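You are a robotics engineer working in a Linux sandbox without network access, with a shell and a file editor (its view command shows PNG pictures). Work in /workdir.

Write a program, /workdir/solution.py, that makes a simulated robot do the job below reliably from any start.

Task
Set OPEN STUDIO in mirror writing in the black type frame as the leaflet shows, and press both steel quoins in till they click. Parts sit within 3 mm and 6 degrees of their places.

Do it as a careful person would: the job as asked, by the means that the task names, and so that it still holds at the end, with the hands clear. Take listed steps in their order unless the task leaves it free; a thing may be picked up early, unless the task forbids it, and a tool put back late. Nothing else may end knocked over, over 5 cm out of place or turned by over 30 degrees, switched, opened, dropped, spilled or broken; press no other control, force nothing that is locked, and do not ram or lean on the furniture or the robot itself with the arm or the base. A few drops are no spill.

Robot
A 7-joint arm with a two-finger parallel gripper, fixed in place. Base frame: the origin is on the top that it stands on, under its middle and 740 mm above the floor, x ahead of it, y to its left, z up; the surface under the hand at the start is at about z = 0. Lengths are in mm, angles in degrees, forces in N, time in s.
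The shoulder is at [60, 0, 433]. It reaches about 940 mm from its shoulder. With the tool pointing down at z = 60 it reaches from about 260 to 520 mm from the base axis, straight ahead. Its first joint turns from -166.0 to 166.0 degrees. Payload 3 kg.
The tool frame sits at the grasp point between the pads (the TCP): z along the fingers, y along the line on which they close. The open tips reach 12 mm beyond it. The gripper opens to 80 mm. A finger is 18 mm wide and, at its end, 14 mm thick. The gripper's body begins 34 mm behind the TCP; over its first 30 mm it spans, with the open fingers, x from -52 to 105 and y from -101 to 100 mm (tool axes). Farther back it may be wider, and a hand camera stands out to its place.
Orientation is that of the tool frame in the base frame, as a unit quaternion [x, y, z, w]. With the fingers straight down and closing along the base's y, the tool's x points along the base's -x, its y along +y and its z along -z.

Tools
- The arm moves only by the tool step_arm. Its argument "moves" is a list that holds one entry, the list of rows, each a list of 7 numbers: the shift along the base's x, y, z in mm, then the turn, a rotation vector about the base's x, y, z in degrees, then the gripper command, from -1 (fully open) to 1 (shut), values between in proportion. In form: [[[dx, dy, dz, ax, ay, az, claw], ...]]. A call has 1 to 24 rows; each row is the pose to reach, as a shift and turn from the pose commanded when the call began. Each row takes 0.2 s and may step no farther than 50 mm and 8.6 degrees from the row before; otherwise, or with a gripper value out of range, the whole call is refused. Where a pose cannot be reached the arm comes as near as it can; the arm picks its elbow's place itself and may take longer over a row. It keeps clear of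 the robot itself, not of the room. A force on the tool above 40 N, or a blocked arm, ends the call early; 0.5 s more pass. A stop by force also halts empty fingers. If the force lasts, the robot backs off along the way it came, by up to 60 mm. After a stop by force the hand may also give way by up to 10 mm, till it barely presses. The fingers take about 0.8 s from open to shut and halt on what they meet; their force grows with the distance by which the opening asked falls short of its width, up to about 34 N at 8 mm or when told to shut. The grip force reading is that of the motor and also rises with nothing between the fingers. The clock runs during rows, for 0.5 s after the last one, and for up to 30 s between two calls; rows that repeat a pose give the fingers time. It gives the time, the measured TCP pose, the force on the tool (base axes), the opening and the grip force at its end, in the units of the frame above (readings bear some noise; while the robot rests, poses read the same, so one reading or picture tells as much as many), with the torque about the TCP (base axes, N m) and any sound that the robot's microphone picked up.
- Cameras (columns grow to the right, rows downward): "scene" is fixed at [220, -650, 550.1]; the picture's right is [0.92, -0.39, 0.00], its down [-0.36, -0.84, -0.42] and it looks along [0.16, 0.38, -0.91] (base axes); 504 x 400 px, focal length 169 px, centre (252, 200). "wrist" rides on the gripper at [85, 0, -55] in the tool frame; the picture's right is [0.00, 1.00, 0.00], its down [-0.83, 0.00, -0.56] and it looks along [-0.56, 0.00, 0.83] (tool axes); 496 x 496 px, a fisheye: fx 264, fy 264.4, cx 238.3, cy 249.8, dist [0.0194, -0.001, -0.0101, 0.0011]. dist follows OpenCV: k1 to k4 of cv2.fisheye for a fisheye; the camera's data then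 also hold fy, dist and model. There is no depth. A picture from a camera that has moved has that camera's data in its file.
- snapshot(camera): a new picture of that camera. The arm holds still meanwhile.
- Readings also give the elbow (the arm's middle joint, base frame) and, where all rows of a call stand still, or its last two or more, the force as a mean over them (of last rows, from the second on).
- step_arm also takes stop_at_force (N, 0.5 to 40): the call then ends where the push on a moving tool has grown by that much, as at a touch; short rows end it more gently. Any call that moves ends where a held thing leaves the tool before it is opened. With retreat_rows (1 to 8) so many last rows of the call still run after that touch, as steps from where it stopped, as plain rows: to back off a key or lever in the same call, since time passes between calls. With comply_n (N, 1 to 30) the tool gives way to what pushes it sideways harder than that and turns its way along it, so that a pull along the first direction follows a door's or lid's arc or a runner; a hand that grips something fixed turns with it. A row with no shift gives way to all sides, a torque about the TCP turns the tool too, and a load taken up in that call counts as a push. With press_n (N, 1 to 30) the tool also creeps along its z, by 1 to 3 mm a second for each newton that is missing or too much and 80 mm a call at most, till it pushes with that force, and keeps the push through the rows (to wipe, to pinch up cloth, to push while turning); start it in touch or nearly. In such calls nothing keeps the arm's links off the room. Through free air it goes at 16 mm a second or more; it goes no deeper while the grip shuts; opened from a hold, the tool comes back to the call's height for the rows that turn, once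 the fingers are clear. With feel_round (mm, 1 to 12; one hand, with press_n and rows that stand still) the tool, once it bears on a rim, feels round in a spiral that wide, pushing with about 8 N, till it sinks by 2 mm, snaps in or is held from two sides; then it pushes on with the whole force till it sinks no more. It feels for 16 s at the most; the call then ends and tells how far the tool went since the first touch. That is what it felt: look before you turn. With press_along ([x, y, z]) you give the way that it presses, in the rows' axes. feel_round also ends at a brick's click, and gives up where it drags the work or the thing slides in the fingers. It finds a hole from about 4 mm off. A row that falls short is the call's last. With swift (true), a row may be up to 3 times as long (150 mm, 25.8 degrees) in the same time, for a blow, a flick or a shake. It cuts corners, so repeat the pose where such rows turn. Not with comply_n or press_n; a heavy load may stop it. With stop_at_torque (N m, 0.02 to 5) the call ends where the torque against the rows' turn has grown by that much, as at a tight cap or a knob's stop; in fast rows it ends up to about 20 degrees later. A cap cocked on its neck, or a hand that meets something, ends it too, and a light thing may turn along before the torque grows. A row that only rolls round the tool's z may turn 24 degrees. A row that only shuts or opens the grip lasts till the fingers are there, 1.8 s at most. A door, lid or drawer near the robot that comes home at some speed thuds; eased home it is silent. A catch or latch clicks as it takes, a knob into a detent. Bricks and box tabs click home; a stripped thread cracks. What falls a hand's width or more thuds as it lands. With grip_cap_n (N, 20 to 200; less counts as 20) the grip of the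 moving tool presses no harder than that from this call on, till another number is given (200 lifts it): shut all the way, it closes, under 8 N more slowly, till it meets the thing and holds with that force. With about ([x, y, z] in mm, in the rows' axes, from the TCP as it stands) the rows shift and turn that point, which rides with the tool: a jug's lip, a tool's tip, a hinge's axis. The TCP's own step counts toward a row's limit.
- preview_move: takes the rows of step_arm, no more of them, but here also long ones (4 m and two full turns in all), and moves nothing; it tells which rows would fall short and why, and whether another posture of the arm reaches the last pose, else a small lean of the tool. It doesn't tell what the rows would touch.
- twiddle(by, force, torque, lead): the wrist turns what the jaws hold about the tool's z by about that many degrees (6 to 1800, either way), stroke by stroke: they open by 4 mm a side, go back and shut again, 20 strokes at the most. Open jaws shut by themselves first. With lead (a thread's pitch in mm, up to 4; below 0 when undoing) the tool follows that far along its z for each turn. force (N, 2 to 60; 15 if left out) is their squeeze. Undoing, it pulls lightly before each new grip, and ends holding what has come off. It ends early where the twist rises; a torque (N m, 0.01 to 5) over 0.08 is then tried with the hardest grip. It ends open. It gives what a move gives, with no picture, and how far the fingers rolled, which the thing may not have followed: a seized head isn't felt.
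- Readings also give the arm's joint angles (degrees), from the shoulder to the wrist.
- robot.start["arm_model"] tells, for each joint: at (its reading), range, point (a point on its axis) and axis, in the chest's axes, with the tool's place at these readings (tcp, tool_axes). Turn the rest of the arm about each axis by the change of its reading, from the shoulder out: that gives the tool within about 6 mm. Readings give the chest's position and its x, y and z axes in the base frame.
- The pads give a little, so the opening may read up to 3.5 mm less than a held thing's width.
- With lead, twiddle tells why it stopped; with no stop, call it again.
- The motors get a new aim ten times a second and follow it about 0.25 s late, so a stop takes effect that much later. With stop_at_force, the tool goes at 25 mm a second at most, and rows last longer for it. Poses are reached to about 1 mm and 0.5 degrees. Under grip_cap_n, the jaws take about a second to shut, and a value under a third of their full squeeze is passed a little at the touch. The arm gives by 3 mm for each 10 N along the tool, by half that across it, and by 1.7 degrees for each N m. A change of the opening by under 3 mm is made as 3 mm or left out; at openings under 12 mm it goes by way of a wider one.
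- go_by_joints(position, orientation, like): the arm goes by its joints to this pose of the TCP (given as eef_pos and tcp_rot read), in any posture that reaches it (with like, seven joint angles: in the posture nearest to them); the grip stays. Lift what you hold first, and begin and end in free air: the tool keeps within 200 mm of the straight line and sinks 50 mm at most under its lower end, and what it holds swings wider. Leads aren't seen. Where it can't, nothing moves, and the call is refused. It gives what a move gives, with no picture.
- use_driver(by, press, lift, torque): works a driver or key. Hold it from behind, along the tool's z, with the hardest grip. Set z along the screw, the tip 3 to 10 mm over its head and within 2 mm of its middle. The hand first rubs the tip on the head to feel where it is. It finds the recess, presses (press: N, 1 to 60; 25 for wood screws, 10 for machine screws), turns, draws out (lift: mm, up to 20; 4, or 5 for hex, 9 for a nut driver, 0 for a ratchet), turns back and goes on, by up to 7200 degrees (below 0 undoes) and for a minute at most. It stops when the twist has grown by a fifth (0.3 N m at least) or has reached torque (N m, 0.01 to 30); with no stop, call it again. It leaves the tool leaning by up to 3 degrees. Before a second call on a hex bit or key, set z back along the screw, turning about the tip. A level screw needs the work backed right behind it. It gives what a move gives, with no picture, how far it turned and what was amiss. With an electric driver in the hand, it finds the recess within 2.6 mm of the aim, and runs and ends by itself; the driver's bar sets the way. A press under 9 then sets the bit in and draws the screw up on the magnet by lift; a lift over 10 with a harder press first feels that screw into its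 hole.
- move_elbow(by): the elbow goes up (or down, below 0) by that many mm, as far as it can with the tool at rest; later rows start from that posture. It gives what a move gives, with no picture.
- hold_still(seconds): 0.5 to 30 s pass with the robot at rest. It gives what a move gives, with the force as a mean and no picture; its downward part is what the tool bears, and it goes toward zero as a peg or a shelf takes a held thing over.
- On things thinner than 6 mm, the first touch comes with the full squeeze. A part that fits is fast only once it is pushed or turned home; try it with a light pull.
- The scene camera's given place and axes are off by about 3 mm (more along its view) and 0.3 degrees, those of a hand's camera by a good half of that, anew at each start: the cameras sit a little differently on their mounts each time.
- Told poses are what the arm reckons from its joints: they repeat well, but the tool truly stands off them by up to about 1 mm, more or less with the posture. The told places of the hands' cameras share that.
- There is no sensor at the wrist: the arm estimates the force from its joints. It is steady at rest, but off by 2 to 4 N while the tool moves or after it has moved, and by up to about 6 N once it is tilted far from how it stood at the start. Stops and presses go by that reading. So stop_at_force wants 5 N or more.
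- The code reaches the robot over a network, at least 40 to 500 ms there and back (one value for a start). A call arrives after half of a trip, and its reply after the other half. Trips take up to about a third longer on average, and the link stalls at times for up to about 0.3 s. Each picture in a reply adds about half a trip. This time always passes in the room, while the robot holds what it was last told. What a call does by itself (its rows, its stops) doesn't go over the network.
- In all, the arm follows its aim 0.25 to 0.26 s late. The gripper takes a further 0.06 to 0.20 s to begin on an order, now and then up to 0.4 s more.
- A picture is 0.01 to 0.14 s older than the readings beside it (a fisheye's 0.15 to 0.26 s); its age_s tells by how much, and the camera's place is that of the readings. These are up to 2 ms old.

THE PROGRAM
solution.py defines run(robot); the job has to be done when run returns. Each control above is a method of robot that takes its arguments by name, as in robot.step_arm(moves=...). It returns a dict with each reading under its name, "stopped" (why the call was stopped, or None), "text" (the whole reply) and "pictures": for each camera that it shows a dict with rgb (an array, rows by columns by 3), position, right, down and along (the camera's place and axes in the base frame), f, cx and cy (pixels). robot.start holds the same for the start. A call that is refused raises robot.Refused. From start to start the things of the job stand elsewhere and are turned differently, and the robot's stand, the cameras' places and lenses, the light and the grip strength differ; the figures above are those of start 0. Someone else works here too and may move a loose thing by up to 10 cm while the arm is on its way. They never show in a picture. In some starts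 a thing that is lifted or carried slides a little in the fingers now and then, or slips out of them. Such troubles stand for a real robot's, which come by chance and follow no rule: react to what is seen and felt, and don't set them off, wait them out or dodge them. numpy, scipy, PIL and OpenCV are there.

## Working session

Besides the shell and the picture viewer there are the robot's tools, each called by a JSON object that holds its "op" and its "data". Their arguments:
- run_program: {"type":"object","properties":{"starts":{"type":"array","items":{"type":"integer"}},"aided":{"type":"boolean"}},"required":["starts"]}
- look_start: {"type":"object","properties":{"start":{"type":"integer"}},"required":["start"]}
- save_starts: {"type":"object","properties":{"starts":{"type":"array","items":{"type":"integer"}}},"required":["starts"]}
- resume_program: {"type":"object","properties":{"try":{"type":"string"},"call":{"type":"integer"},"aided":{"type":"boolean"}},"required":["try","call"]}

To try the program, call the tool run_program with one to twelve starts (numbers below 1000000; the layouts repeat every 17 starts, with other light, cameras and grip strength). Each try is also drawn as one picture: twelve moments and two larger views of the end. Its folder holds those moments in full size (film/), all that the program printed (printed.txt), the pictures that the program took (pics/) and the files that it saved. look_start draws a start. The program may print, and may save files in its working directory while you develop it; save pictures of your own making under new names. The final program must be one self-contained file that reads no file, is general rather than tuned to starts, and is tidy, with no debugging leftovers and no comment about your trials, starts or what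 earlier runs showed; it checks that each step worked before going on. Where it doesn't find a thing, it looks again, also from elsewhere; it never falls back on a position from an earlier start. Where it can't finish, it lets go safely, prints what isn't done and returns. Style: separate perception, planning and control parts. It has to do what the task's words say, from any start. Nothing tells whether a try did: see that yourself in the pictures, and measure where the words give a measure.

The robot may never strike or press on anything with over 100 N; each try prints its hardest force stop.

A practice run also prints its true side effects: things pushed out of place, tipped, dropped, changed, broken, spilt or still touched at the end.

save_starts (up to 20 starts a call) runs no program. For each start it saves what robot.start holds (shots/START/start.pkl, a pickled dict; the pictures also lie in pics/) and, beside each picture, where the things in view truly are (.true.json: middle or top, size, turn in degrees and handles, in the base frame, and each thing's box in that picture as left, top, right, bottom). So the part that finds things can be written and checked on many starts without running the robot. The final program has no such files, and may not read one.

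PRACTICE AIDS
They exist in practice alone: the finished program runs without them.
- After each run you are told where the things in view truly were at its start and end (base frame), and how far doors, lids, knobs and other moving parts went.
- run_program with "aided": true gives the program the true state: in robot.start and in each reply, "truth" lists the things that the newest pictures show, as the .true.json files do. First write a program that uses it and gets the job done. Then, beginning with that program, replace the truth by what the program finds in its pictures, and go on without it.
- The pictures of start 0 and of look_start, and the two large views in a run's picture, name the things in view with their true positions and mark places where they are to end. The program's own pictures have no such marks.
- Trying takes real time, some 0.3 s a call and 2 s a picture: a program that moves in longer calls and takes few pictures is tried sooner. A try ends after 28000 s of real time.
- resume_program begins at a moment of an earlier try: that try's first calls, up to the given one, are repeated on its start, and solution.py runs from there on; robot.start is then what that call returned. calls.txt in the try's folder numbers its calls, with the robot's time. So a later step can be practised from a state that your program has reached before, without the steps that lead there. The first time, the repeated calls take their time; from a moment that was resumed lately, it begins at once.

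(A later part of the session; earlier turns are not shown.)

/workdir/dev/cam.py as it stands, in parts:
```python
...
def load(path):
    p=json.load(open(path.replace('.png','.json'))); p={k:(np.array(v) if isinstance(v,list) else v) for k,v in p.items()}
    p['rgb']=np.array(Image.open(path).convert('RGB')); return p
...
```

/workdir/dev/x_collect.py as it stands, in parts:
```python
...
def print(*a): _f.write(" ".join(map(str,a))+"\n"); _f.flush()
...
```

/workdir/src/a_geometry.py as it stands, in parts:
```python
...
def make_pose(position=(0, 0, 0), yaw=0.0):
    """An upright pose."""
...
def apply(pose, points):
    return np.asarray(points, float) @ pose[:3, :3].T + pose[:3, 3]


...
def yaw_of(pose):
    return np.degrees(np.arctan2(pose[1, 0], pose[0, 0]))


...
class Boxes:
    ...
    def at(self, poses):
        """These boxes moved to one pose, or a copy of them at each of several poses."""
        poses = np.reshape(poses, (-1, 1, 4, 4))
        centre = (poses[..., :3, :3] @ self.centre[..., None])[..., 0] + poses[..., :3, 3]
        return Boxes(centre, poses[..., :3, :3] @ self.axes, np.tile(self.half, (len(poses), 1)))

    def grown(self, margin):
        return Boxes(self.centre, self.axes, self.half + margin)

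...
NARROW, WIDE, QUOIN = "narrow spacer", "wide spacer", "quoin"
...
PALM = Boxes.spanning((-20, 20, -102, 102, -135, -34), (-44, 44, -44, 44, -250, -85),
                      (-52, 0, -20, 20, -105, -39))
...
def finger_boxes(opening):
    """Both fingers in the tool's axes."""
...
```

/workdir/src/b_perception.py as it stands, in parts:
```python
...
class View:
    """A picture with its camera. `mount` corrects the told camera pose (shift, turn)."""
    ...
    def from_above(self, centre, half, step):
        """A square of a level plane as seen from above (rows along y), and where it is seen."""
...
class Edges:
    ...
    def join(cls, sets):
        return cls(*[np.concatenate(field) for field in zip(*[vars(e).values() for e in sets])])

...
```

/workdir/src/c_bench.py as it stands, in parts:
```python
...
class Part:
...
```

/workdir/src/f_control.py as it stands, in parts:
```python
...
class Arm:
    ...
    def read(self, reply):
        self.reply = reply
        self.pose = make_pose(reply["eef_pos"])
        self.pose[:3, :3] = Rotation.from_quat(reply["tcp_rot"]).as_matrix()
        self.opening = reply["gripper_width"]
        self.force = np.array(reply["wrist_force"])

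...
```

{"op": "run_program", "data": {"starts": [18,19,20,21,25,26,28,30,31], "aided": true}}

```text
start 18: the program ran to its end; ended at 61 s after 46 calls; force stops 0; side effects: none; picture: runs/008_start18/film.png
truly, at the start (base frame, mm): type frame middle [457.0, 306.0, 9.0], turned 61.0 degrees; leaf block middle [280.0, 315.0, 17.0], turned 0.0 degrees; letter o block middle [200.0, 315.0, 17.0], turned -1.0 degrees; letter p block middle [200.0, 235.0, 17.0], turned -4.0 degrees; letter e block middle [280.0, 395.0, 17.0], turned 4.0 degrees; letter n block middle [200.0, 395.0, 17.0], turned -5.0 degrees; leaf block middle [643.0, 233.0, 17.0], turned 1.0 degrees; letter s block middle [280.0, 235.0, 17.0], turned 4.0 degrees; letter t block middle [120.0, 315.0, 17.0], turned -4.0 degrees; letter u block middle [703.0, 234.0, 17.0], turned 2.0 degrees; letter d block middle [120.0, 395.0, 17.0], turned 1.0 degrees; letter i block middle [96.0, 254.0, 17.0], turned 55.0 degrees; letter o block middle [743.0, 142.0, 12.0], turned 101.0 degrees; narrow spacer bar middle [706.0, 299.0, 13.0], turned 1.0 degrees; wide spacer bar middle [705.0, 349.0, 13.0], turned 1.0 degrees; spring quoin middle [649.0, 403.0, 14.0], turned 1.0 degrees
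truly, at the end (base frame, mm): type frame middle [457.0, 306.0, 9.0], turned 61.0 degrees; leaf block middle [280.0, 315.0, 17.0], turned 0.0 degrees; letter o block middle [200.0, 315.0, 17.0], turned -1.0 degrees; letter p block middle [200.0, 235.0, 17.0], turned -4.0 degrees; letter e block middle [280.0, 395.0, 17.0], turned 4.0 degrees; letter n block middle [200.0, 395.0, 17.0], turned -5.0 degrees; leaf block middle [643.0, 233.0, 17.0], turned 1.0 degrees; letter s block middle [280.0, 235.0, 17.0], turned 4.0 degrees; letter t block middle [120.0, 315.0, 17.0], turned -4.0 degrees; letter u block middle [703.0, 234.0, 17.0], turned 2.0 degrees; letter d block middle [120.0, 395.0, 17.0], turned 1.0 degrees; letter i block middle [96.0, 254.0, 17.0], turned 55.0 degrees; letter o block middle [743.0, 142.0, 12.0], turned 101.0 degrees; narrow spacer bar middle [706.0, 299.0, 13.0], turned 1.0 degrees; wide spacer bar middle [705.0, 349.0, 13.0], turned 1.0 degrees; spring quoin middle [649.0, 403.0, 14.0], turned 1.0 degrees

start 19: the program ran to its end; ended at 48 s after 43 calls; force stops 0; side effects: none; picture: runs/008_start19/film.png
truly, at the start (base frame, mm): type frame middle [449.0, 274.0, 9.0], turned 97.0 degrees; leaf block middle [289.0, 322.0, 17.0], turned -3.0 degrees; letter o block middle [209.0, 326.0, 17.0], turned -4.0 degrees; letter p block middle [206.0, 246.0, 17.0], turned -6.0 degrees; letter e block middle [292.0, 402.0, 17.0], turned 1.0 degrees; letter n block middle [212.0, 406.0, 17.0], turned -7.0 degrees; leaf block middle [640.0, 221.0, 17.0], turned 2.0 degrees; letter s block middle [286.0, 243.0, 17.0], turned 2.0 degrees; letter t block middle [129.0, 329.0, 17.0], turned -7.0 degrees;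 letter u block middle [813.0, 248.0, 17.0], turned 43.0 degrees; letter d block middle [133.0, 409.0, 17.0], turned -1.0 degrees; letter i block middle [148.0, 260.0, 17.0], turned 144.0 degrees; letter o block middle [725.0, 127.0, 12.0], turned 70.0 degrees; narrow spacer bar middle [703.0, 288.0, 13.0], turned 2.0 degrees; wide spacer bar middle [701.0, 338.0, 13.0], turned 2.0 degrees; spring quoin middle [644.0, 391.0, 14.0], turned 2.0 degrees
truly, at the end (base frame, mm): type frame middle [449.0, 274.0, 9.0], turned 97.0 degrees; leaf block middle [289.0, 322.0, 17.0], turned -3.0 degrees; letter o block middle [209.0, 326.0, 17.0], turned -4.0 degrees; letter p block middle [206.0, 246.0, 17.0], turned -6.0 degrees; letter e block middle [292.0, 402.0, 17.0], turned 1.0 degrees; letter n block middle [212.0, 406.0, 17.0], turned -7.0 degrees; leaf block middle [640.0, 221.0, 17.0], turned 2.0 degrees; letter s block middle [286.0, 243.0, 17.0], turned 2.0 degrees; letter t block middle [129.0, 329.0, 17.0], turned -7.0 degrees; letter u block middle [813.0, 248.0, 17.0], turned 43.0 degrees; letter d block middle [133.0, 409.0, 17.0], turned -1.0 degrees; letter i block middle [148.0, 260.0, 17.0], turned 144.0 degrees; letter o block middle [725.0, 127.0, 12.0], turned 70.0 degrees; narrow spacer bar middle [703.0, 288.0, 13.0], turned 2.0 degrees; wide spacer bar middle [701.0, 338.0, 13.0], turned 2.0 degrees; spring quoin middle [644.0, 391.0, 14.0], turned 2.0 degrees

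start 20: the program ran to its end; ended at 74 s after 57 calls; force stops 0; side effects: none; picture: runs/008_start20/film.png
truly, at the start (base frame, mm): type frame middle [355.0, -54.0, 9.0], turned -92.0 degrees; leaf block middle [328.0, 117.0, 17.0], turned -89.0 degrees; letter o block middle [326.0, 197.0, 17.0], turned -90.0 degrees; letter p block middle [246.0, 195.0, 17.0], turned -92.0 degrees; letter e block middle [408.0, 119.0, 17.0], turned -85.0 degrees; letter n block middle [406.0, 199.0, 17.0], turned -93.0 degrees; leaf block middle [217.0, -242.0, 17.0], turned -87.0 degrees; letter s block middle [248.0, 115.0, 17.0], turned -85.0 degrees; letter t block middle [324.0, 277.0, 17.0], turned -93.0 degrees; letter u block middle [221.0, -302.0, 17.0], turned -86.0 degrees; letter d block middle [404.0, 279.0, 17.0], turned -87.0 degrees; letter i block middle [212.0, 293.0, 17.0], turned -178.0 degrees; letter o block middle [243.0, -357.0, 17.0], turned -16.0 degrees; narrow spacer bar middle [286.0, -304.0, 13.0], turned -87.0 degrees; wide spacer bar middle [336.0, -301.0, 13.0], turned -87.0 degrees; spring quoin middle [388.0, -243.0, 14.0], turned -87.0 degrees
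truly, at the end (base frame, mm): type frame middle [355.0, -54.0, 9.0], turned -92.0 degrees; leaf block middle [328.0, 117.0, 17.0], turned -89.0 degrees; letter o block middle [326.0, 197.0, 17.0], turned -90.0 degrees; letter p block middle [246.0, 195.0, 17.0], turned -92.0 degrees; letter e block middle [408.0, 119.0, 17.0], turned -85.0 degrees; letter n block middle [406.0, 199.0, 17.0], turned -93.0 degrees; leaf block middle [217.0, -242.0, 17.0], turned -87.0 degrees; letter s block middle [248.0, 115.0, 17.0], turned -85.0 degrees; letter t block middle [324.0, 277.0, 17.0], turned -93.0 degrees; letter d block middle [404.0, 279.0, 17.0], turned -87.0 degrees; letter i block middle [212.0, 293.0, 17.0], turned -178.0 degrees; narrow spacer bar middle [286.0, -304.0, 13.0], turned -87.0 degrees; wide spacer bar middle [336.0, -301.0, 13.0], turned -87.0 degrees; spring quoin middle [388.0, -243.0, 14.0], turned -87.0 degrees; spring quoin middle [393.0, -332.0, 14.0], turned -87.0 degrees; letter tray middle [326.0, 202.0, 6.0], turned -89.0 degrees

start 21: the program ran to its end; ended at 58 s after 49 calls; force stops 0; side effects: none; picture: runs/008_start21/film.png
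truly, at the start (base frame, mm): type frame middle [338.0, -458.0, 9.0], turned 166.0 degrees; leaf block middle [315.0, -280.0, 17.0], turned -90.0 degrees; letter o block middle [315.0, -200.0, 17.0], turned -91.0 degrees; letter p block middle [235.0, -200.0, 17.0], turned -94.0 degrees; letter e block middle [395.0, -280.0, 17.0], turned -86.0 degrees; letter n block middle [395.0, -200.0, 17.0], turned -95.0 degrees; leaf block middle [230.0, -640.0, 17.0], turned -90.0 degrees; letter s block middle [235.0, -280.0, 17.0], turned -86.0 degrees; letter t block middle [315.0, -120.0, 17.0], turned -94.0 degrees; letter u block middle [221.0, -741.0, 17.0], turned 82.0 degrees; letter d block middle [395.0, -120.0, 17.0], turned -89.0 degrees; letter i block middle [224.0, -151.0, 17.0], turned 178.0 degrees; letter o block middle [69.0, -723.0, 12.0], turned 174.0 degrees; narrow spacer bar middle [295.0, -705.0, 13.0], turned -90.0 degrees; wide spacer bar middle [345.0, -705.0, 13.0], turned -90.0 degrees; spring quoin middle [400.0, -650.0, 14.0], turned -90.0 degrees
truly, at the end (base frame, mm): type frame middle [338.0, -458.0, 9.0], turned 166.0 degrees; leaf block middle [315.0, -280.0, 17.0], turned -90.0 degrees; letter o block middle [315.0, -200.0, 17.0], turned -91.0 degrees; letter p block middle [235.0, -200.0, 17.0], turned -94.0 degrees; letter e block middle [395.0, -280.0, 17.0], turned -86.0 degrees; letter n block middle [395.0, -200.0, 17.0], turned -95.0 degrees; leaf block middle [230.0, -640.0, 17.0], turned -90.0 degrees; letter s block middle [235.0, -280.0, 17.0], turned -86.0 degrees; letter t block middle [315.0, -120.0, 17.0], turned -94.0 degrees; letter u block middle [251.0, -777.0, 17.0], turned 85.0 degrees; letter d block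 middle [395.0, -120.0, 17.0], turned -89.0 degrees; letter i block middle [224.0, -151.0, 17.0], turned 178.0 degrees; letter o block middle [69.0, -723.0, 12.0], turned 174.0 degrees; narrow spacer bar middle [295.0, -705.0, 13.0], turned -90.0 degrees; wide spacer bar middle [345.0, -705.0, 13.0], turned -90.0 degrees; spring quoin middle [400.0, -650.0, 14.0], turned -90.0 degrees

start 25: the program ran to its end; ended at 69 s after 51 calls; force stops 0; side effects: none; picture: runs/008_start25/film.png
truly, at the start (base frame, mm): type frame middle [333.0, -152.0, 9.0], turned -87.0 degrees; leaf block middle [316.0, 12.0, 17.0], turned -94.0 degrees; letter o block middle [322.0, 92.0, 17.0], turned -95.0 degrees; letter p block middle [231.0, 120.0, 17.0], turned 75.0 degrees; letter e block middle [396.0, 6.0, 17.0], turned -90.0 degrees; letter n block middle [402.0, 86.0, 17.0], turned -99.0 degrees; leaf block middle [230.0, -340.0, 17.0], turned -90.0 degrees; letter s block middle [237.0, 17.0, 17.0], turned -90.0 degrees; letter t block middle [328.0, 171.0, 17.0], turned -98.0 degrees; letter u block middle [104.0, -406.0, 12.0], turned -141.0 degrees; letter d block middle [408.0, 166.0, 17.0], turned -93.0 degrees; letter i block middle [271.0, 178.0, 17.0], turned -87.0 degrees; letter o block middle [254.0, -523.0, 17.0], turned -51.0 degrees; narrow spacer bar middle [295.0, -405.0, 13.0], turned -90.0 degrees; wide spacer bar middle [345.0, -405.0, 13.0], turned -90.0 degrees; spring quoin middle [400.0, -350.0, 14.0], turned -90.0 degrees
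truly, at the end (base frame, mm): type frame middle [333.0, -152.0, 9.0], turned -87.0 degrees; leaf block middle [316.0, 12.0, 17.0], turned -94.0 degrees; letter o block middle [322.0, 92.0, 17.0], turned -95.0 degrees; letter p block middle [231.0, 120.0, 17.0], turned 75.0 degrees; letter e block middle [396.0, 6.0, 17.0], turned -90.0 degrees; letter n block middle [402.0, 86.0, 17.0], turned -99.0 degrees; leaf block middle [230.0, -340.0, 17.0], turned -90.0 degrees; letter s block middle [237.0, 17.0, 17.0], turned -90.0 degrees; letter t block middle [328.0, 171.0, 17.0], turned -98.0 degrees; letter u block middle [144.0, -438.0, 12.0], turned -141.0 degrees; letter d block middle [408.0, 166.0, 17.0], turned -93.0 degrees; letter i block middle [271.0, 178.0, 17.0], turned -87.0 degrees; letter o block middle [254.0, -523.0, 17.0], turned -51.0 degrees; narrow spacer bar middle [295.0, -405.0, 13.0], turned -90.0 degrees; wide spacer bar middle [345.0, -405.0, 13.0], turned -90.0 degrees; spring quoin middle [400.0, -350.0, 14.0], turned -90.0 degrees

start 26: the program ran to its end; ended at 57 s after 46 calls; force stops 0; side effects: none; picture: runs/008_start26/film.png
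truly, at the start (base frame, mm): type frame middle [451.0, -36.0, 9.0], turned 49.0 degrees; leaf block middle [350.0, 96.0, 17.0], turned -45.0 degrees; letter o block middle [293.0, 152.0, 17.0], turned -46.0 degrees; letter p block middle [244.0, 83.0, 17.0], turned 176.0 degrees; letter e block middle [407.0, 152.0, 17.0], turned -41.0 degrees; letter n block middle [350.0, 209.0, 17.0], turned -50.0 degrees; leaf block middle [545.0, -219.0, 17.0], turned -45.0 degrees; letter s block middle [293.0, 39.0, 17.0], turned -41.0 degrees; letter t block middle [237.0, 209.0, 17.0], turned -49.0 degrees; letter u block middle [526.0, -339.0, 12.0], turned 21.0 degrees; letter d block middle [293.0, 265.0, 17.0], turned -44.0 degrees; letter i block middle [211.0, 140.0, 17.0], turned 26.0 degrees; letter o block middle [660.0, -307.0, 17.0], turned -97.0 degrees; narrow spacer bar middle [636.0, -219.0, 13.0], turned -45.0 degrees; wide spacer bar middle [672.0, -184.0, 13.0], turned -45.0 degrees; spring quoin middle [672.0, -106.0, 14.0], turned -45.0 degrees
truly, at the end (base frame, mm): type frame middle [451.0, -36.0, 9.0], turned 49.0 degrees; leaf block middle [350.0, 96.0, 17.0], turned -45.0 degrees; letter o block middle [293.0, 152.0, 17.0], turned -46.0 degrees; letter p block middle [244.0, 83.0, 17.0], turned 176.0 degrees; letter e block middle [407.0, 152.0, 17.0], turned -41.0 degrees; letter n block middle [350.0, 209.0, 17.0], turned -50.0 degrees; leaf block middle [545.0, -219.0, 17.0], turned -45.0 degrees; letter s block middle [293.0, 39.0, 17.0], turned -41.0 degrees; letter t block middle [237.0, 209.0, 17.0], turned -49.0 degrees; letter u block middle [526.0, -339.0, 12.0], turned 21.0 degrees; letter d block middle [293.0, 265.0, 17.0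], turned -44.0 degrees; letter i block middle [211.0, 140.0, 17.0], turned 26.0 degrees; letter o block middle [660.0, -307.0, 17.0], turned -97.0 degrees; narrow spacer bar middle [636.0, -219.0, 13.0], turned -45.0 degrees; wide spacer bar middle [672.0, -184.0, 13.0], turned -45.0 degrees; spring quoin middle [672.0, -106.0, 14.0], turned -45.0 degrees

start 28: the program crashed; ended at 30 s after 23 calls; force stops 0; side effects: none; picture: runs/008_start28/film.png
truly, at the start (base frame, mm): type frame middle [274.0, 198.0, 9.0], turned 60.0 degrees; leaf block middle [138.0, 308.0, 17.0], turned -45.0 degrees; letter o block middle [81.0, 364.0, 17.0], turned -46.0 degrees; letter p block middle [25.0, 308.0, 17.0], turned -49.0 degrees; letter e block middle [194.0, 364.0, 17.0], turned -41.0 degrees; letter n block middle [138.0, 421.0, 17.0], turned -50.0 degrees; leaf block middle [332.0, -7.0, 17.0], turned -45.0 degrees; letter s block middle [81.0, 251.0, 17.0], turned -41.0 degrees; letter t block middle [25.0, 421.0, 17.0], turned -49.0 degrees; letter u block middle [313.0, -113.0, 12.0], turned -71.0 degrees; letter d block middle [81.0, 477.0, 17.0], turned -44.0 degrees; letter i block middle [-38.0, 339.0, 17.0], turned 24.0 degrees; letter o block middle [459.0, -108.0, 17.0], turned 69.0 degrees; narrow spacer bar middle [424.0, -7.0, 13.0], turned -45.0 degrees; wide spacer bar middle [460.0, 28.0, 13.0], turned -45.0 degrees; spring quoin middle [460.0, 106.0, 14.0], turned -45.0 degrees
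truly, at the end (base frame, mm): type frame middle [274.0, 198.0, 9.0], turned 60.0 degrees; leaf block middle [138.0, 308.0, 17.0], turned -45.0 degrees; letter o block middle [81.0, 364.0, 17.0], turned -46.0 degrees; letter p block middle [25.0, 308.0, 17.0], turned -49.0 degrees; letter e block middle [194.0, 364.0, 17.0], turned -41.0 degrees; letter n block middle [138.0, 421.0, 17.0], turned -50.0 degrees; leaf block middle [332.0, -7.0, 17.0], turned -45.0 degrees; letter s block middle [81.0, 251.0, 17.0], turned -41.0 degrees; letter t block middle [25.0, 421.0, 17.0], turned -49.0 degrees; letter u block middle [313.0, -113.0, 12.0], turned -71.0 degrees; letter d block middle [81.0, 477.0, 17.0], turned -44.0 degrees; letter i block middle [-38.0, 339.0, 17.0], turned 24.0 degrees; letter o block middle [459.0, -108.0, 17.0], turned 69.0 degrees; narrow spacer bar middle [424.0, -7.0, 13.0], turned -45.0 degrees; wide spacer bar middle [460.0, 28.0, 13.0], turned -45.0 degrees; spring quoin middle [460.0, 106.0, 14.0], turned -45.0 degrees
Traceback (most recent call last):
  File "solution.py", line 903, in run
    if go(viewpoints(apply(t,(0,y,0)),175,arm.pose),obst): look('survey')
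       ~~^^^^^^^^^^^^^^^^^^^^^^^^^^^^^^^^^^^^^^^^^^^^^^^^
  File "solution.py", line 873, in go
    ok=arm.move(*route)
  File "solution.py", line 829, in move
    return self.follow(self.path(corners, step), **guard)
           ~~~~~~~~~~~^^^^^^^^^^^^^^^^^^^^^^^^^^^^^^^^^^^
  File "solution.py", line 818, in follow
    self.read(self.robot.step_arm(moves=self.rows(poses[first:first + self.ROWS]), **guard))
              ~~~~~~~~~~~~~~~~~~~^^^^^^^^^^^^^^^^^^^^^^^^^^^^^^^^^^^^^^^^^^^^^^^^^^^^^^^^^^
Refused: row 1 steps farther than a row can; nothing moved

start 30: the program ran to its end; ended at 52 s after 46 calls; force stops 0; side effects: none; picture: runs/008_start30/film.png
truly, at the start (base frame, mm): type frame middle [448.0, 335.0, 9.0], turned 84.0 degrees; leaf block middle [280.0, 315.0, 17.0], turned 0.0 degrees; letter o block middle [200.0, 315.0, 17.0], turned -1.0 degrees; letter p block middle [178.0, 257.0, 17.0], turned 5.0 degrees; letter e block middle [280.0, 395.0, 17.0], turned 4.0 degrees; letter n block middle [200.0, 395.0, 17.0], turned -5.0 degrees; leaf block middle [640.0, 230.0, 17.0], turned 0.0 degrees; letter s block middle [280.0, 235.0, 17.0], turned 4.0 degrees; letter t block middle [120.0, 315.0, 17.0], turned -4.0 degrees; letter u block middle [788.0, 239.0, 17.0], turned 55.0 degrees; letter d block middle [120.0, 395.0, 17.0], turned 1.0 degrees; letter i block middle [96.0, 230.0, 17.0], turned 124.0 degrees; letter o block middle [722.0, 135.0, 12.0], turned 105.0 degrees; narrow spacer bar middle [705.0, 295.0, 13.0], turned 0.0 degrees; wide spacer bar middle [705.0, 345.0, 13.0], turned 0.0 degrees; spring quoin middle [650.0, 400.0, 14.0], turned 0.0 degrees
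truly, at the end (base frame, mm): type frame middle [448.0, 335.0, 9.0], turned 84.0 degrees; leaf block middle [280.0, 315.0, 17.0], turned 0.0 degrees; letter o block middle [200.0, 315.0, 17.0], turned -1.0 degrees; letter p block middle [178.0, 257.0, 17.0], turned 5.0 degrees; letter e block middle [280.0, 395.0, 17.0], turned 4.0 degrees; letter n block middle [200.0, 395.0, 17.0], turned -5.0 degrees; leaf block middle [640.0, 230.0, 17.0], turned 0.0 degrees; letter s block middle [280.0, 235.0, 17.0], turned 4.0 degrees; letter t block middle [120.0, 315.0, 17.0], turned -4.0 degrees; letter u block middle [788.0, 239.0, 17.0], turned 55.0 degrees; letter d block middle [120.0, 395.0, 17.0], turned 1.0 degrees; letter i block middle [96.0, 230.0, 17.0], turned 124.0 degrees; letter o block middle [722.0, 135.0, 12.0], turned 105.0 degrees; narrow spacer bar middle [705.0, 295.0, 13.0], turned 0.0 degrees; wide spacer bar middle [705.0, 345.0, 13.0], turned 0.0 degrees; spring quoin middle [650.0, 400.0, 14.0], turned 0.0 degrees

start 31: the program ran to its end; ended at 43 s after 40 calls; force stops 0; side effects: none; picture: runs/008_start31/film.png
truly, at the start (base frame, mm): type frame middle [99.0, 534.0, 9.0], turned 44.0 degrees; leaf block middle [-25.0, 421.0, 17.0], turned 45.0 degrees; letter o block middle [-81.0, 364.0, 17.0], turned 44.0 degrees; letter p block middle [-6.0, 317.0, 17.0], turned 0.0 degrees; letter e block middle [-81.0, 477.0, 17.0], turned 49.0 degrees; letter n block middle [-138.0, 421.0, 17.0], turned 40.0 degrees; leaf block middle [290.0, 615.0, 17.0], turned 45.0 degrees; letter s block middle [32.0, 364.0, 17.0], turned 49.0 degrees; letter t block middle [-138.0, 308.0, 17.0], turned 41.0 degrees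; letter u block middle [423.0, 629.0, 12.0], turned -67.0 degrees; letter d block middle [-194.0, 364.0, 17.0], turned 46.0 degrees; letter i block middle [-81.0, 251.0, 17.0], turned 40.0 degrees; letter o block middle [404.0, 730.0, 17.0], turned 163.0 degrees; narrow spacer bar middle [290.0, 707.0, 13.0], turned 45.0 degrees; wide spacer bar middle [255.0, 742.0, 13.0], turned 45.0 degrees; spring quoin middle [177.0, 742.0, 14.0], turned 45.0 degrees
truly, at the end (base frame, mm): type frame middle [99.0, 534.0, 9.0], turned 44.0 degrees; leaf block middle [-25.0, 421.0, 17.0], turned 45.0 degrees; letter o block middle [-81.0, 364.0, 17.0], turned 44.0 degrees; letter p block middle [-6.0, 317.0, 17.0], turned 0.0 degrees; letter e block middle [-81.0, 477.0, 17.0], turned 49.0 degrees; letter n block middle [-138.0, 421.0, 17.0], turned 40.0 degrees; leaf block middle [290.0, 615.0, 17.0], turned 45.0 degrees; letter t block middle [-138.0, 308.0, 17.0], turned 41.0 degrees; letter u block middle [423.0, 629.0, 12.0], turned -67.0 degrees; letter d block middle [-194.0, 364.0, 17.0], turned 46.0 degrees; letter i block middle [-81.0, 251.0, 17.0], turned 40.0 degrees; letter o block middle [404.0, 730.0, 17.0], turned 163.0 degrees; narrow spacer bar middle [290.0, 707.0, 13.0], turned 45.0 degrees; wide spacer bar middle [255.0, 742.0, 13.0], turned 45.0 degrees; spring quoin middle [177.0, 742.0, 14.0], turned 45.0 degrees; spring quoin middle [241.0, 806.0, 14.0], turned 45.0 degrees
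```

```bash
cd /workdir; for s in 18 19 20 21 25 26 28 30 31; do echo "== $s"; grep -v "^go" runs/008_start$s/dev.txt | cut -c1-150; done; cut -c1-170 runs/008_start28/dev.txt | tail -6; grep -h "^go" runs/008_*/dev.txt | python3 -c "
import sys,re,numpy as np
E=[]
for l in sys.stdin:
    b=[np.array(x.replace(',',' ').split(),float) for x in re.findall(r'\[(.*?)\]',l)]
    tw=float(re.search(r'tw (-?\d+)',l).group(1))
    E.append([np.linalg.norm(b[2]),np.linalg.norm(b[3]),b[1][6]+45-tw,b[1][2]])
    if E[-1][0]>1.5 or E[-1][1]>.6 or 'None' not in l: print(l.strip())
E=np.array(E);print(np.percentile(E,[0,10,50,90,100],axis=0).round(2))
"
```

```text
== 18
start [472.2 -18.  313.6] mid [462. 321.   0.] 0.6510603802294861
trays [(0.47, 1.0), (0.48, 1.0)]
leaflet 0.9689119170984456 1.0 frame 0.9382716049382716 1.0 [458.97 307.13  -0.02] 61.388676826067154
mount [ 0.95 -0.01 -0.92  0.14 -0.02 -0.06] [458.16 305.18  -0.  ] 61.50094765808584 0.686046511627907
no way
== 19
start [481.6  57.2 285. ] mid [462. 324.   0.] -2.6630007660671433
trays [(0.46, 1.0), (0.52, 1.0)]
leaflet 0.9326424870466321 1.0 frame 0.7224259387563776 1.0 [448.06 276.72  -0.02] 97.01705850912764
mount [-0.54  0.66 -2.46  0.14 -0.01  0.02] [448.88 274.36  -0.  ] 97.25140774408446 0.8108974358974359
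no way
no way
== 20
start [ 380.5 -385.   317.4] mid [321. -69.   0.] -91.97493401088198
trays [(0.5, 1.0), (0.49, 1.0)]
leaflet 1.0 1.0 frame 0.9958203635248197 1.0 [353.18 -55.07   0.01] -92.07743395122014
preview fails [353.18 -55.07  90.  ] 1
preview fails [353.18 -55.07  90.  ] 3
preview fails [353.18 -55.07  90.  ] 3
preview fails [353.18 -55.07  90.  ] 3
mount [-0.    0.38  2.41 -0.08 -0.03 -0.01] [354.49 -54.55   0.  ] -92.12133019908075 0.6840490797546013
== 21
start [  58.5 -449.8  257.6] mid [ 318. -456.    0.] -90.0
trays [(0.48, 1.0), (0.48, 1.0)]
leaflet 0.9844559585492227 1.0 frame 0.8825503355704698 1.0 [ 337.8  -461.05   -0.01] 165.24961294321054
mount [ 1.23 -1.37 -1.27 -0.09  0.11  0.07] [ 337.04 -458.49   -0.  ] 165.3908444678178 0.8416149068322981
== 25
start [ 424.2 -135.4  292. ] mid [ 315. -159.    0.] -90.65854317756362
trays [(0.47, 1.0), (0.51, 1.0)]
leaflet 0.9533678756476683 1.0 frame 0.9897959183673469 1.0 [ 330.08 -152.06   -0.02] -86.91868558065161
mount [ 0.12  0.86 -0.2  -0.26 -0.07 -0.04] [ 332.47 -151.56    0.  ] -86.93075594353115 0.8829113924050633
preview fails [ 104. -406.   60.] 1
preview fails [ 104. -406.   60.] 3
preview fails [ 104. -406.   60.] 3
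no way
== 26
start [479.1 -76.2 269.2] mid [474. -30.   0.] -45.0
trays [(0.48, 1.0), (0.48, 1.0)]
leaflet 0.8290155440414507 1.0 frame 0.9228395061728395 1.0 [450.81 -36.95  -0.02] 48.963514176133096
mount [ 0.75  0.15 -1.04 -0.18 -0.07 -0.06] [451.14 -36.02   0.  ] 49.03614687327704 0.9005681818181818
no way
== 28
start [535.6  68.5 286.5] mid [276. 186.   0.] -45.0
trays [(0.43, 0.99), (0.49, 1.0)]
leaflet 1.0 1.0 frame 0.9040874786674976 1.0 [275.24 199.75  -0.01] 59.70579737401473
mount [ 0.3  -1.16 -1.92 -0.03 -0.04 -0.02] [274.42 197.89  -0.  ] 59.66408722895622 0.7490774907749077
== 30
start [252.2 432.1 293.1] mid [462. 306.   0.] 0.0
trays [(0.47, 1.0), (0.64, 1.0)]
leaflet 0.8963730569948186 1.0 frame 0.8959731543624161 1.0 [450.83 332.59  -0.01] 84.10063153441823
mount [ 2.38  0.56 -0.84 -0.21  0.02 -0.03] [448.42 334.59   0.  ] 84.1027459590147 0.834375
no way
no way
== 31
start [212.6 473.8 331.9] mid [102. 546.   0.] 45.0
trays [(0.47, 1.0), (0.54, 1.0)]
leaflet 1.0 1.0 frame 0.9322253528605686 1.0 [100.9  533.22  -0.01] 43.51127127684757
mount [-0.22  1.31  1.11  0.03  0.3   0.2 ] [ 98.9  532.68   0.  ] 43.64298167046444 0.6194968553459119
no way
no way
no way
go [275.24 199.75  90.  ] 3 tw 135 q [51.0, 24.7, -15.9, 166.1, -33.9, -11.9, 116.8] err [0.37 0.12 0.2 ] [0.   0.   0.11] None
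go [275.24 199.75  90.  ] 1 tw 45 q [57.7, 27.7, -27.0, 161.4, -62.3, -13.8, 52.1] err [ 0.09  0.43 -0.1 ] [-0.04  0.11  0.06] None
go [275.24 199.75  90.  ] 1 tw -45 q [72.6, 35.0, -41.3, 156.1, -80.9, -22.7, -15.8] err [ 0.27 -0.07 -0.1 ] [ 0.05  0.11 -0.04] None
go [275.24 199.75  90.  ] 1 tw -135 q [73.5, 35.5, -42.0, 155.6, -82.1, -23.1, -104.2] err [-0.34  0.43 -0.2 ] [ 0.02  0.26 -0.05] None
mount [ 0.3  -1.16 -1.92 -0.03 -0.04 -0.02] [274.42 197.89  -0.  ] 59.66408722895622 0.7490774907749077
go [ 96.04 331.05 175.  ] 1 tw -141 q [128.1, 29.9, -55.6, 141.5, -127.3, -31.4, -61.8] err [-0.15  0.24  0.4 ] [-0.08 -0.24  0.  ] None
go [200.  315.   65.3] 1 tw 112 q [77.8, 31.9, 2.4, 149.0, 75.2, -1.6, 6.0] err [0.2 0.  0.7] [-0.46  0.23 -0.38] None
go [ 221.  -302.    65.3] 1 tw 69 q [-60.7, 30.9, -8.5, 156.3, -32.6, -8.1, 50.2] err [ 1.35  0.7  -0.2 ] [-0.08 -0.08  0.21] None
go [ 286.  -304.    65.3] 1 tw 79 q [-57.7, 31.4, -2.5, 150.8, -32.8, -2.3, 60.2] err [-0.42 -1.62  0.8 ] [-0.08 -0.08 -0.25] None
go [326.  197.   65.3] 1 tw -8 q [-14.6, 37.9, 31.5, 148.8, -98.7, 19.1, 20.0] err [-0.2  -0.9  -0.19] [-0.65  0.    0.16] None
[[ 1.100e-01  0.000e+00 -6.740e+01 -7.610e+01]
 [ 3.300e-01  1.400e-01 -3.444e+01 -4.008e+01]
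 [ 6.300e-01  2.700e-01 -9.700e+00 -1.530e+01]
 [ 1.000e+00  4.400e-01  4.700e+01  3.562e+01]
 [ 1.850e+00  6.700e-01  1.242e+02  1.265e+02]]
```

```bash
cd /workdir && cut -c1-110 runs/008_start20/dev.txt | grep -v "^[tlms]" | head -14; echo; cut -c1-110 runs/008_start25/dev.txt | grep -v "^[tlms]" | head -16; tail -4 runs/008_start28/calls.txt; ls runs/008_start28
```

```text
go [321. -69. 340.] 1 tw 32 q [-27.2, -48.5, 14.8, 173.4, 13.8, 54.8, -23.2] err [-0.67  0.93 -0.29] [ 0.23  0
go [353.18 -55.07  90.  ] 3 tw 135 q [-109.9, -46.4, 126.5, 157.0, 102.1, 36.7, 22.6] err [-0.18 -0.09 -0.7 ] 
go [353.18 -55.07  90.  ] 1 tw 45 q [-102.9, -53.8, 122.2, 157.6, 103.9, 44.8, -64.5] err [-0.09 -0.05  0.3 ] 
go [353.18 -55.07  90.  ] 1 tw -45 q [-95.9, -63.7, 119.1, 158.4, 106.9, 55.1, -152.3] err [-0.26 -0.13  0.3 ]
preview fails [353.18 -55.07  90.  ] 1
preview fails [353.18 -55.07  90.  ] 3
preview fails [353.18 -55.07  90.  ] 3
preview fails [353.18 -55.07  90.  ] 3
go [353.18 -55.07  90.  ] 3 tw -135 q [-1.1, 25.4, -19.0, 164.3, -43.0, -11.8, -145.1] err [0.34 0.31 0.3 ] [-
go [355.73 204.95 175.  ] 1 tw -130 q [-8.3, 7.2, 38.0, 162.0, -19.9, 13.2, -161.1] err [-0.29  0.35 -0.1 ] [-
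go [235.77 261.14 175.  ] 1 tw 41 q [19.6, 0.4, 35.9, 170.3, -2.8, 9.6, -2.0] err [ 0.19 -0.19  0.4 ] [-0.24 -
go [ 335.47 -326.25  175.  ] 3 tw 55 q [-85.8, 14.8, 31.2, 149.9, -25.2, 18.8, 28.7] err [-0.37 -0.26 -0.3 ] [
go [ 215.72 -335.9   175.  ] 1 tw -20 q [-116.4, 9.7, 44.7, 159.9, -26.5, 14.8, -46.4] err [-0.12 -0.9  -0.  ]
go [ 221.  -302.    65.3] 1 tw 69 q [-60.7, 30.9, -8.5, 156.3, -32.6, -8.1, 50.2] err [ 1.35  0.7  -0.2 ] [-0.

go [ 315. -159.  340.] 1 tw 14 q [-26.0, -39.1, -6.9, 168.9, -5.6, 50.1, -27.1] err [ 0.5  -0.01  0.1 ] [0.   
go [ 330.08 -152.06   90.  ] 1 tw 135 q [-31.1, 23.7, 2.6, 165.5, 4.6, -9.1, 86.2] err [ 0.21  0.09 -0.1 ] [-0
go [ 330.08 -152.06   90.  ] 1 tw 45 q [-25.2, 24.5, -11.9, 163.8, -32.8, -9.3, 25.7] err [0.32 0.32 0.2 ] [0.
go [ 330.08 -152.06   90.  ] 1 tw -45 q [-28.7, 26.6, -15.3, 155.3, -80.5, -6.7, -22.7] err [-0.02  0.04  0.1 
go [ 330.08 -152.06   90.  ] 1 tw -135 q [-42.6, 25.9, -2.8, 154.8, -83.7, -1.1, -111.9] err [ 0.35 -0.13 -0.6
go [350.73  97.21 175.  ] 1 tw -117 q [-40.5, -1.1, 60.7, 172.0, 4.5, 8.5, -164.5] err [-0.27  0.29  0.7 ] [ 0
go [301.19 170.07 175.  ] 1 tw 50 q [-43.9, -11.3, 94.4, 170.1, 51.6, 14.3, -30.1] err [ 0.89 -0.33  0.7 ] [-0
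go [ 343.9  -428.26  175.  ] 3 tw 49 q [-163.6, -61.6, 108.3, 127.7, 76.0, 59.6, -42.8] err [ 0.19 -0.24 -0.  
go [ 223.9  -428.54  175.  ] 1 tw -24 q [-163.8, -78.6, 99.9, 137.5, 89.6, 75.0, -120.3] err [-0.3   0.16  0.4
preview fails [ 104. -406.   60.] 1
preview fails [ 104. -406.   60.] 3
preview fails [ 104. -406.   60.] 3
go [ 104. -406.   60.] 3 tw -78 q [-116.6, 37.8, 19.8, 139.9, -72.1, 12.7, -68.0] err [ 0.03 -0.36 -0.8 ] [ 0.
go [ 295.  -405.    65.3] 1 tw -105 q [-105.2, 45.6, 35.2, 130.8, -69.8, 26.0, -101.1] err [0.  0.7 0.6] [-0.0
go [ 345.  -405.    65.3] 1 tw -100 q [-99.7, 48.1, 36.3, 126.3, -67.2, 28.5, -98.9] err [ 0.3 -0.3 -0.1] [-0.
go [ 400.  -350.    65.3] 1 tw -1 q [-79.8, 42.5, 25.7, 128.9, -56.4, 20.6, -5.7] err [-0.6  0.8 -0.4] [ 0.11 
19 24.5 s step_arm
20 24.6 s snapshot
21 24.7 s preview_move
22 29.7 s step_arm
calls.txt
dev.txt
film
film.png
log.pkl
pics
printed.txt
solution.py
```

```bash
cd /workdir && cat > dev/lib.py <<'E'
import glob,pickle,time,sys,json
exec(''.join(open(f).read() for f in sorted(glob.glob('/workdir/src/*.py'))))
np.set_printoptions(suppress=True,linewidth=200,precision=2)
from PIL import Image
def KIND(n):
    return {'leaf block':'leaf','narrow spacer bar':NARROW,'wide spacer bar':WIDE,'spring quoin':QUOIN}.get(n) or (n[7].upper() if n.endswith(' block') else None)
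def mkview(l,mount): return View(l['pic'],mount,(PALM+finger_boxes(l['w'])).grown(1.5).at(l['pose']))
def tparts(truth): return [Part(KIND(t['name']),make_pose((*t['centre'][:2],{0:0,5:5.3,3:3}.get(int(t['foot_top_z'][0]),t['foot_top_z'][0])),t['yaw'])) for t in truth if KIND(t['name'])]
def sheet(ims,cols,name):
    h=max(i.shape[0] for i in ims);w=max(i.shape[1] for i in ims)
    S=np.zeros((h*((len(ims)+cols-1)//cols),w*cols,3),np.uint8)
    for k,i in enumerate(ims):
        i=np.clip(i,0,255); i=i if i.ndim==3 else np.dstack([i]*3)
        S[k//cols*h:k//cols*h+i.shape[0],k%cols*w:k%cols*w+i.shape[1]]=i
    Image.fromarray(S).save('/workdir/v/'+name+'.png')
f3=lambda M:'(%.1f,%.1f,%.1f|%.1f)'%(*M[:3,3],yaw_of(M))
E
cat > dev/d1.py <<'E'
exec(open('/workdir/dev/lib.py').read())
ims=[]
for s,k in ((18,0),(19,2),(20,0),(21,3),(25,0),(26,2),(30,1),(31,2),(31,0)):
    D=pickle.load(open(f'/workdir/runs/008_start{s}/log.pkl','rb'))
    l=[l for l in D['log'] if l['tag']=='survey'][k]
    v=mkview(l,D['mount']); c=apply(l['pose'],(30,0,0))
    rgb,seen,pts=v.from_above((*c[:2],26),200,1)
    ims.append((rgb*(0.4+0.6*seen[...,None]))[::-1])
sheet(ims,3,'a')
E
OMP_NUM_THREADS=1 python3 dev/d1.py
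```

```text
(no output)
```

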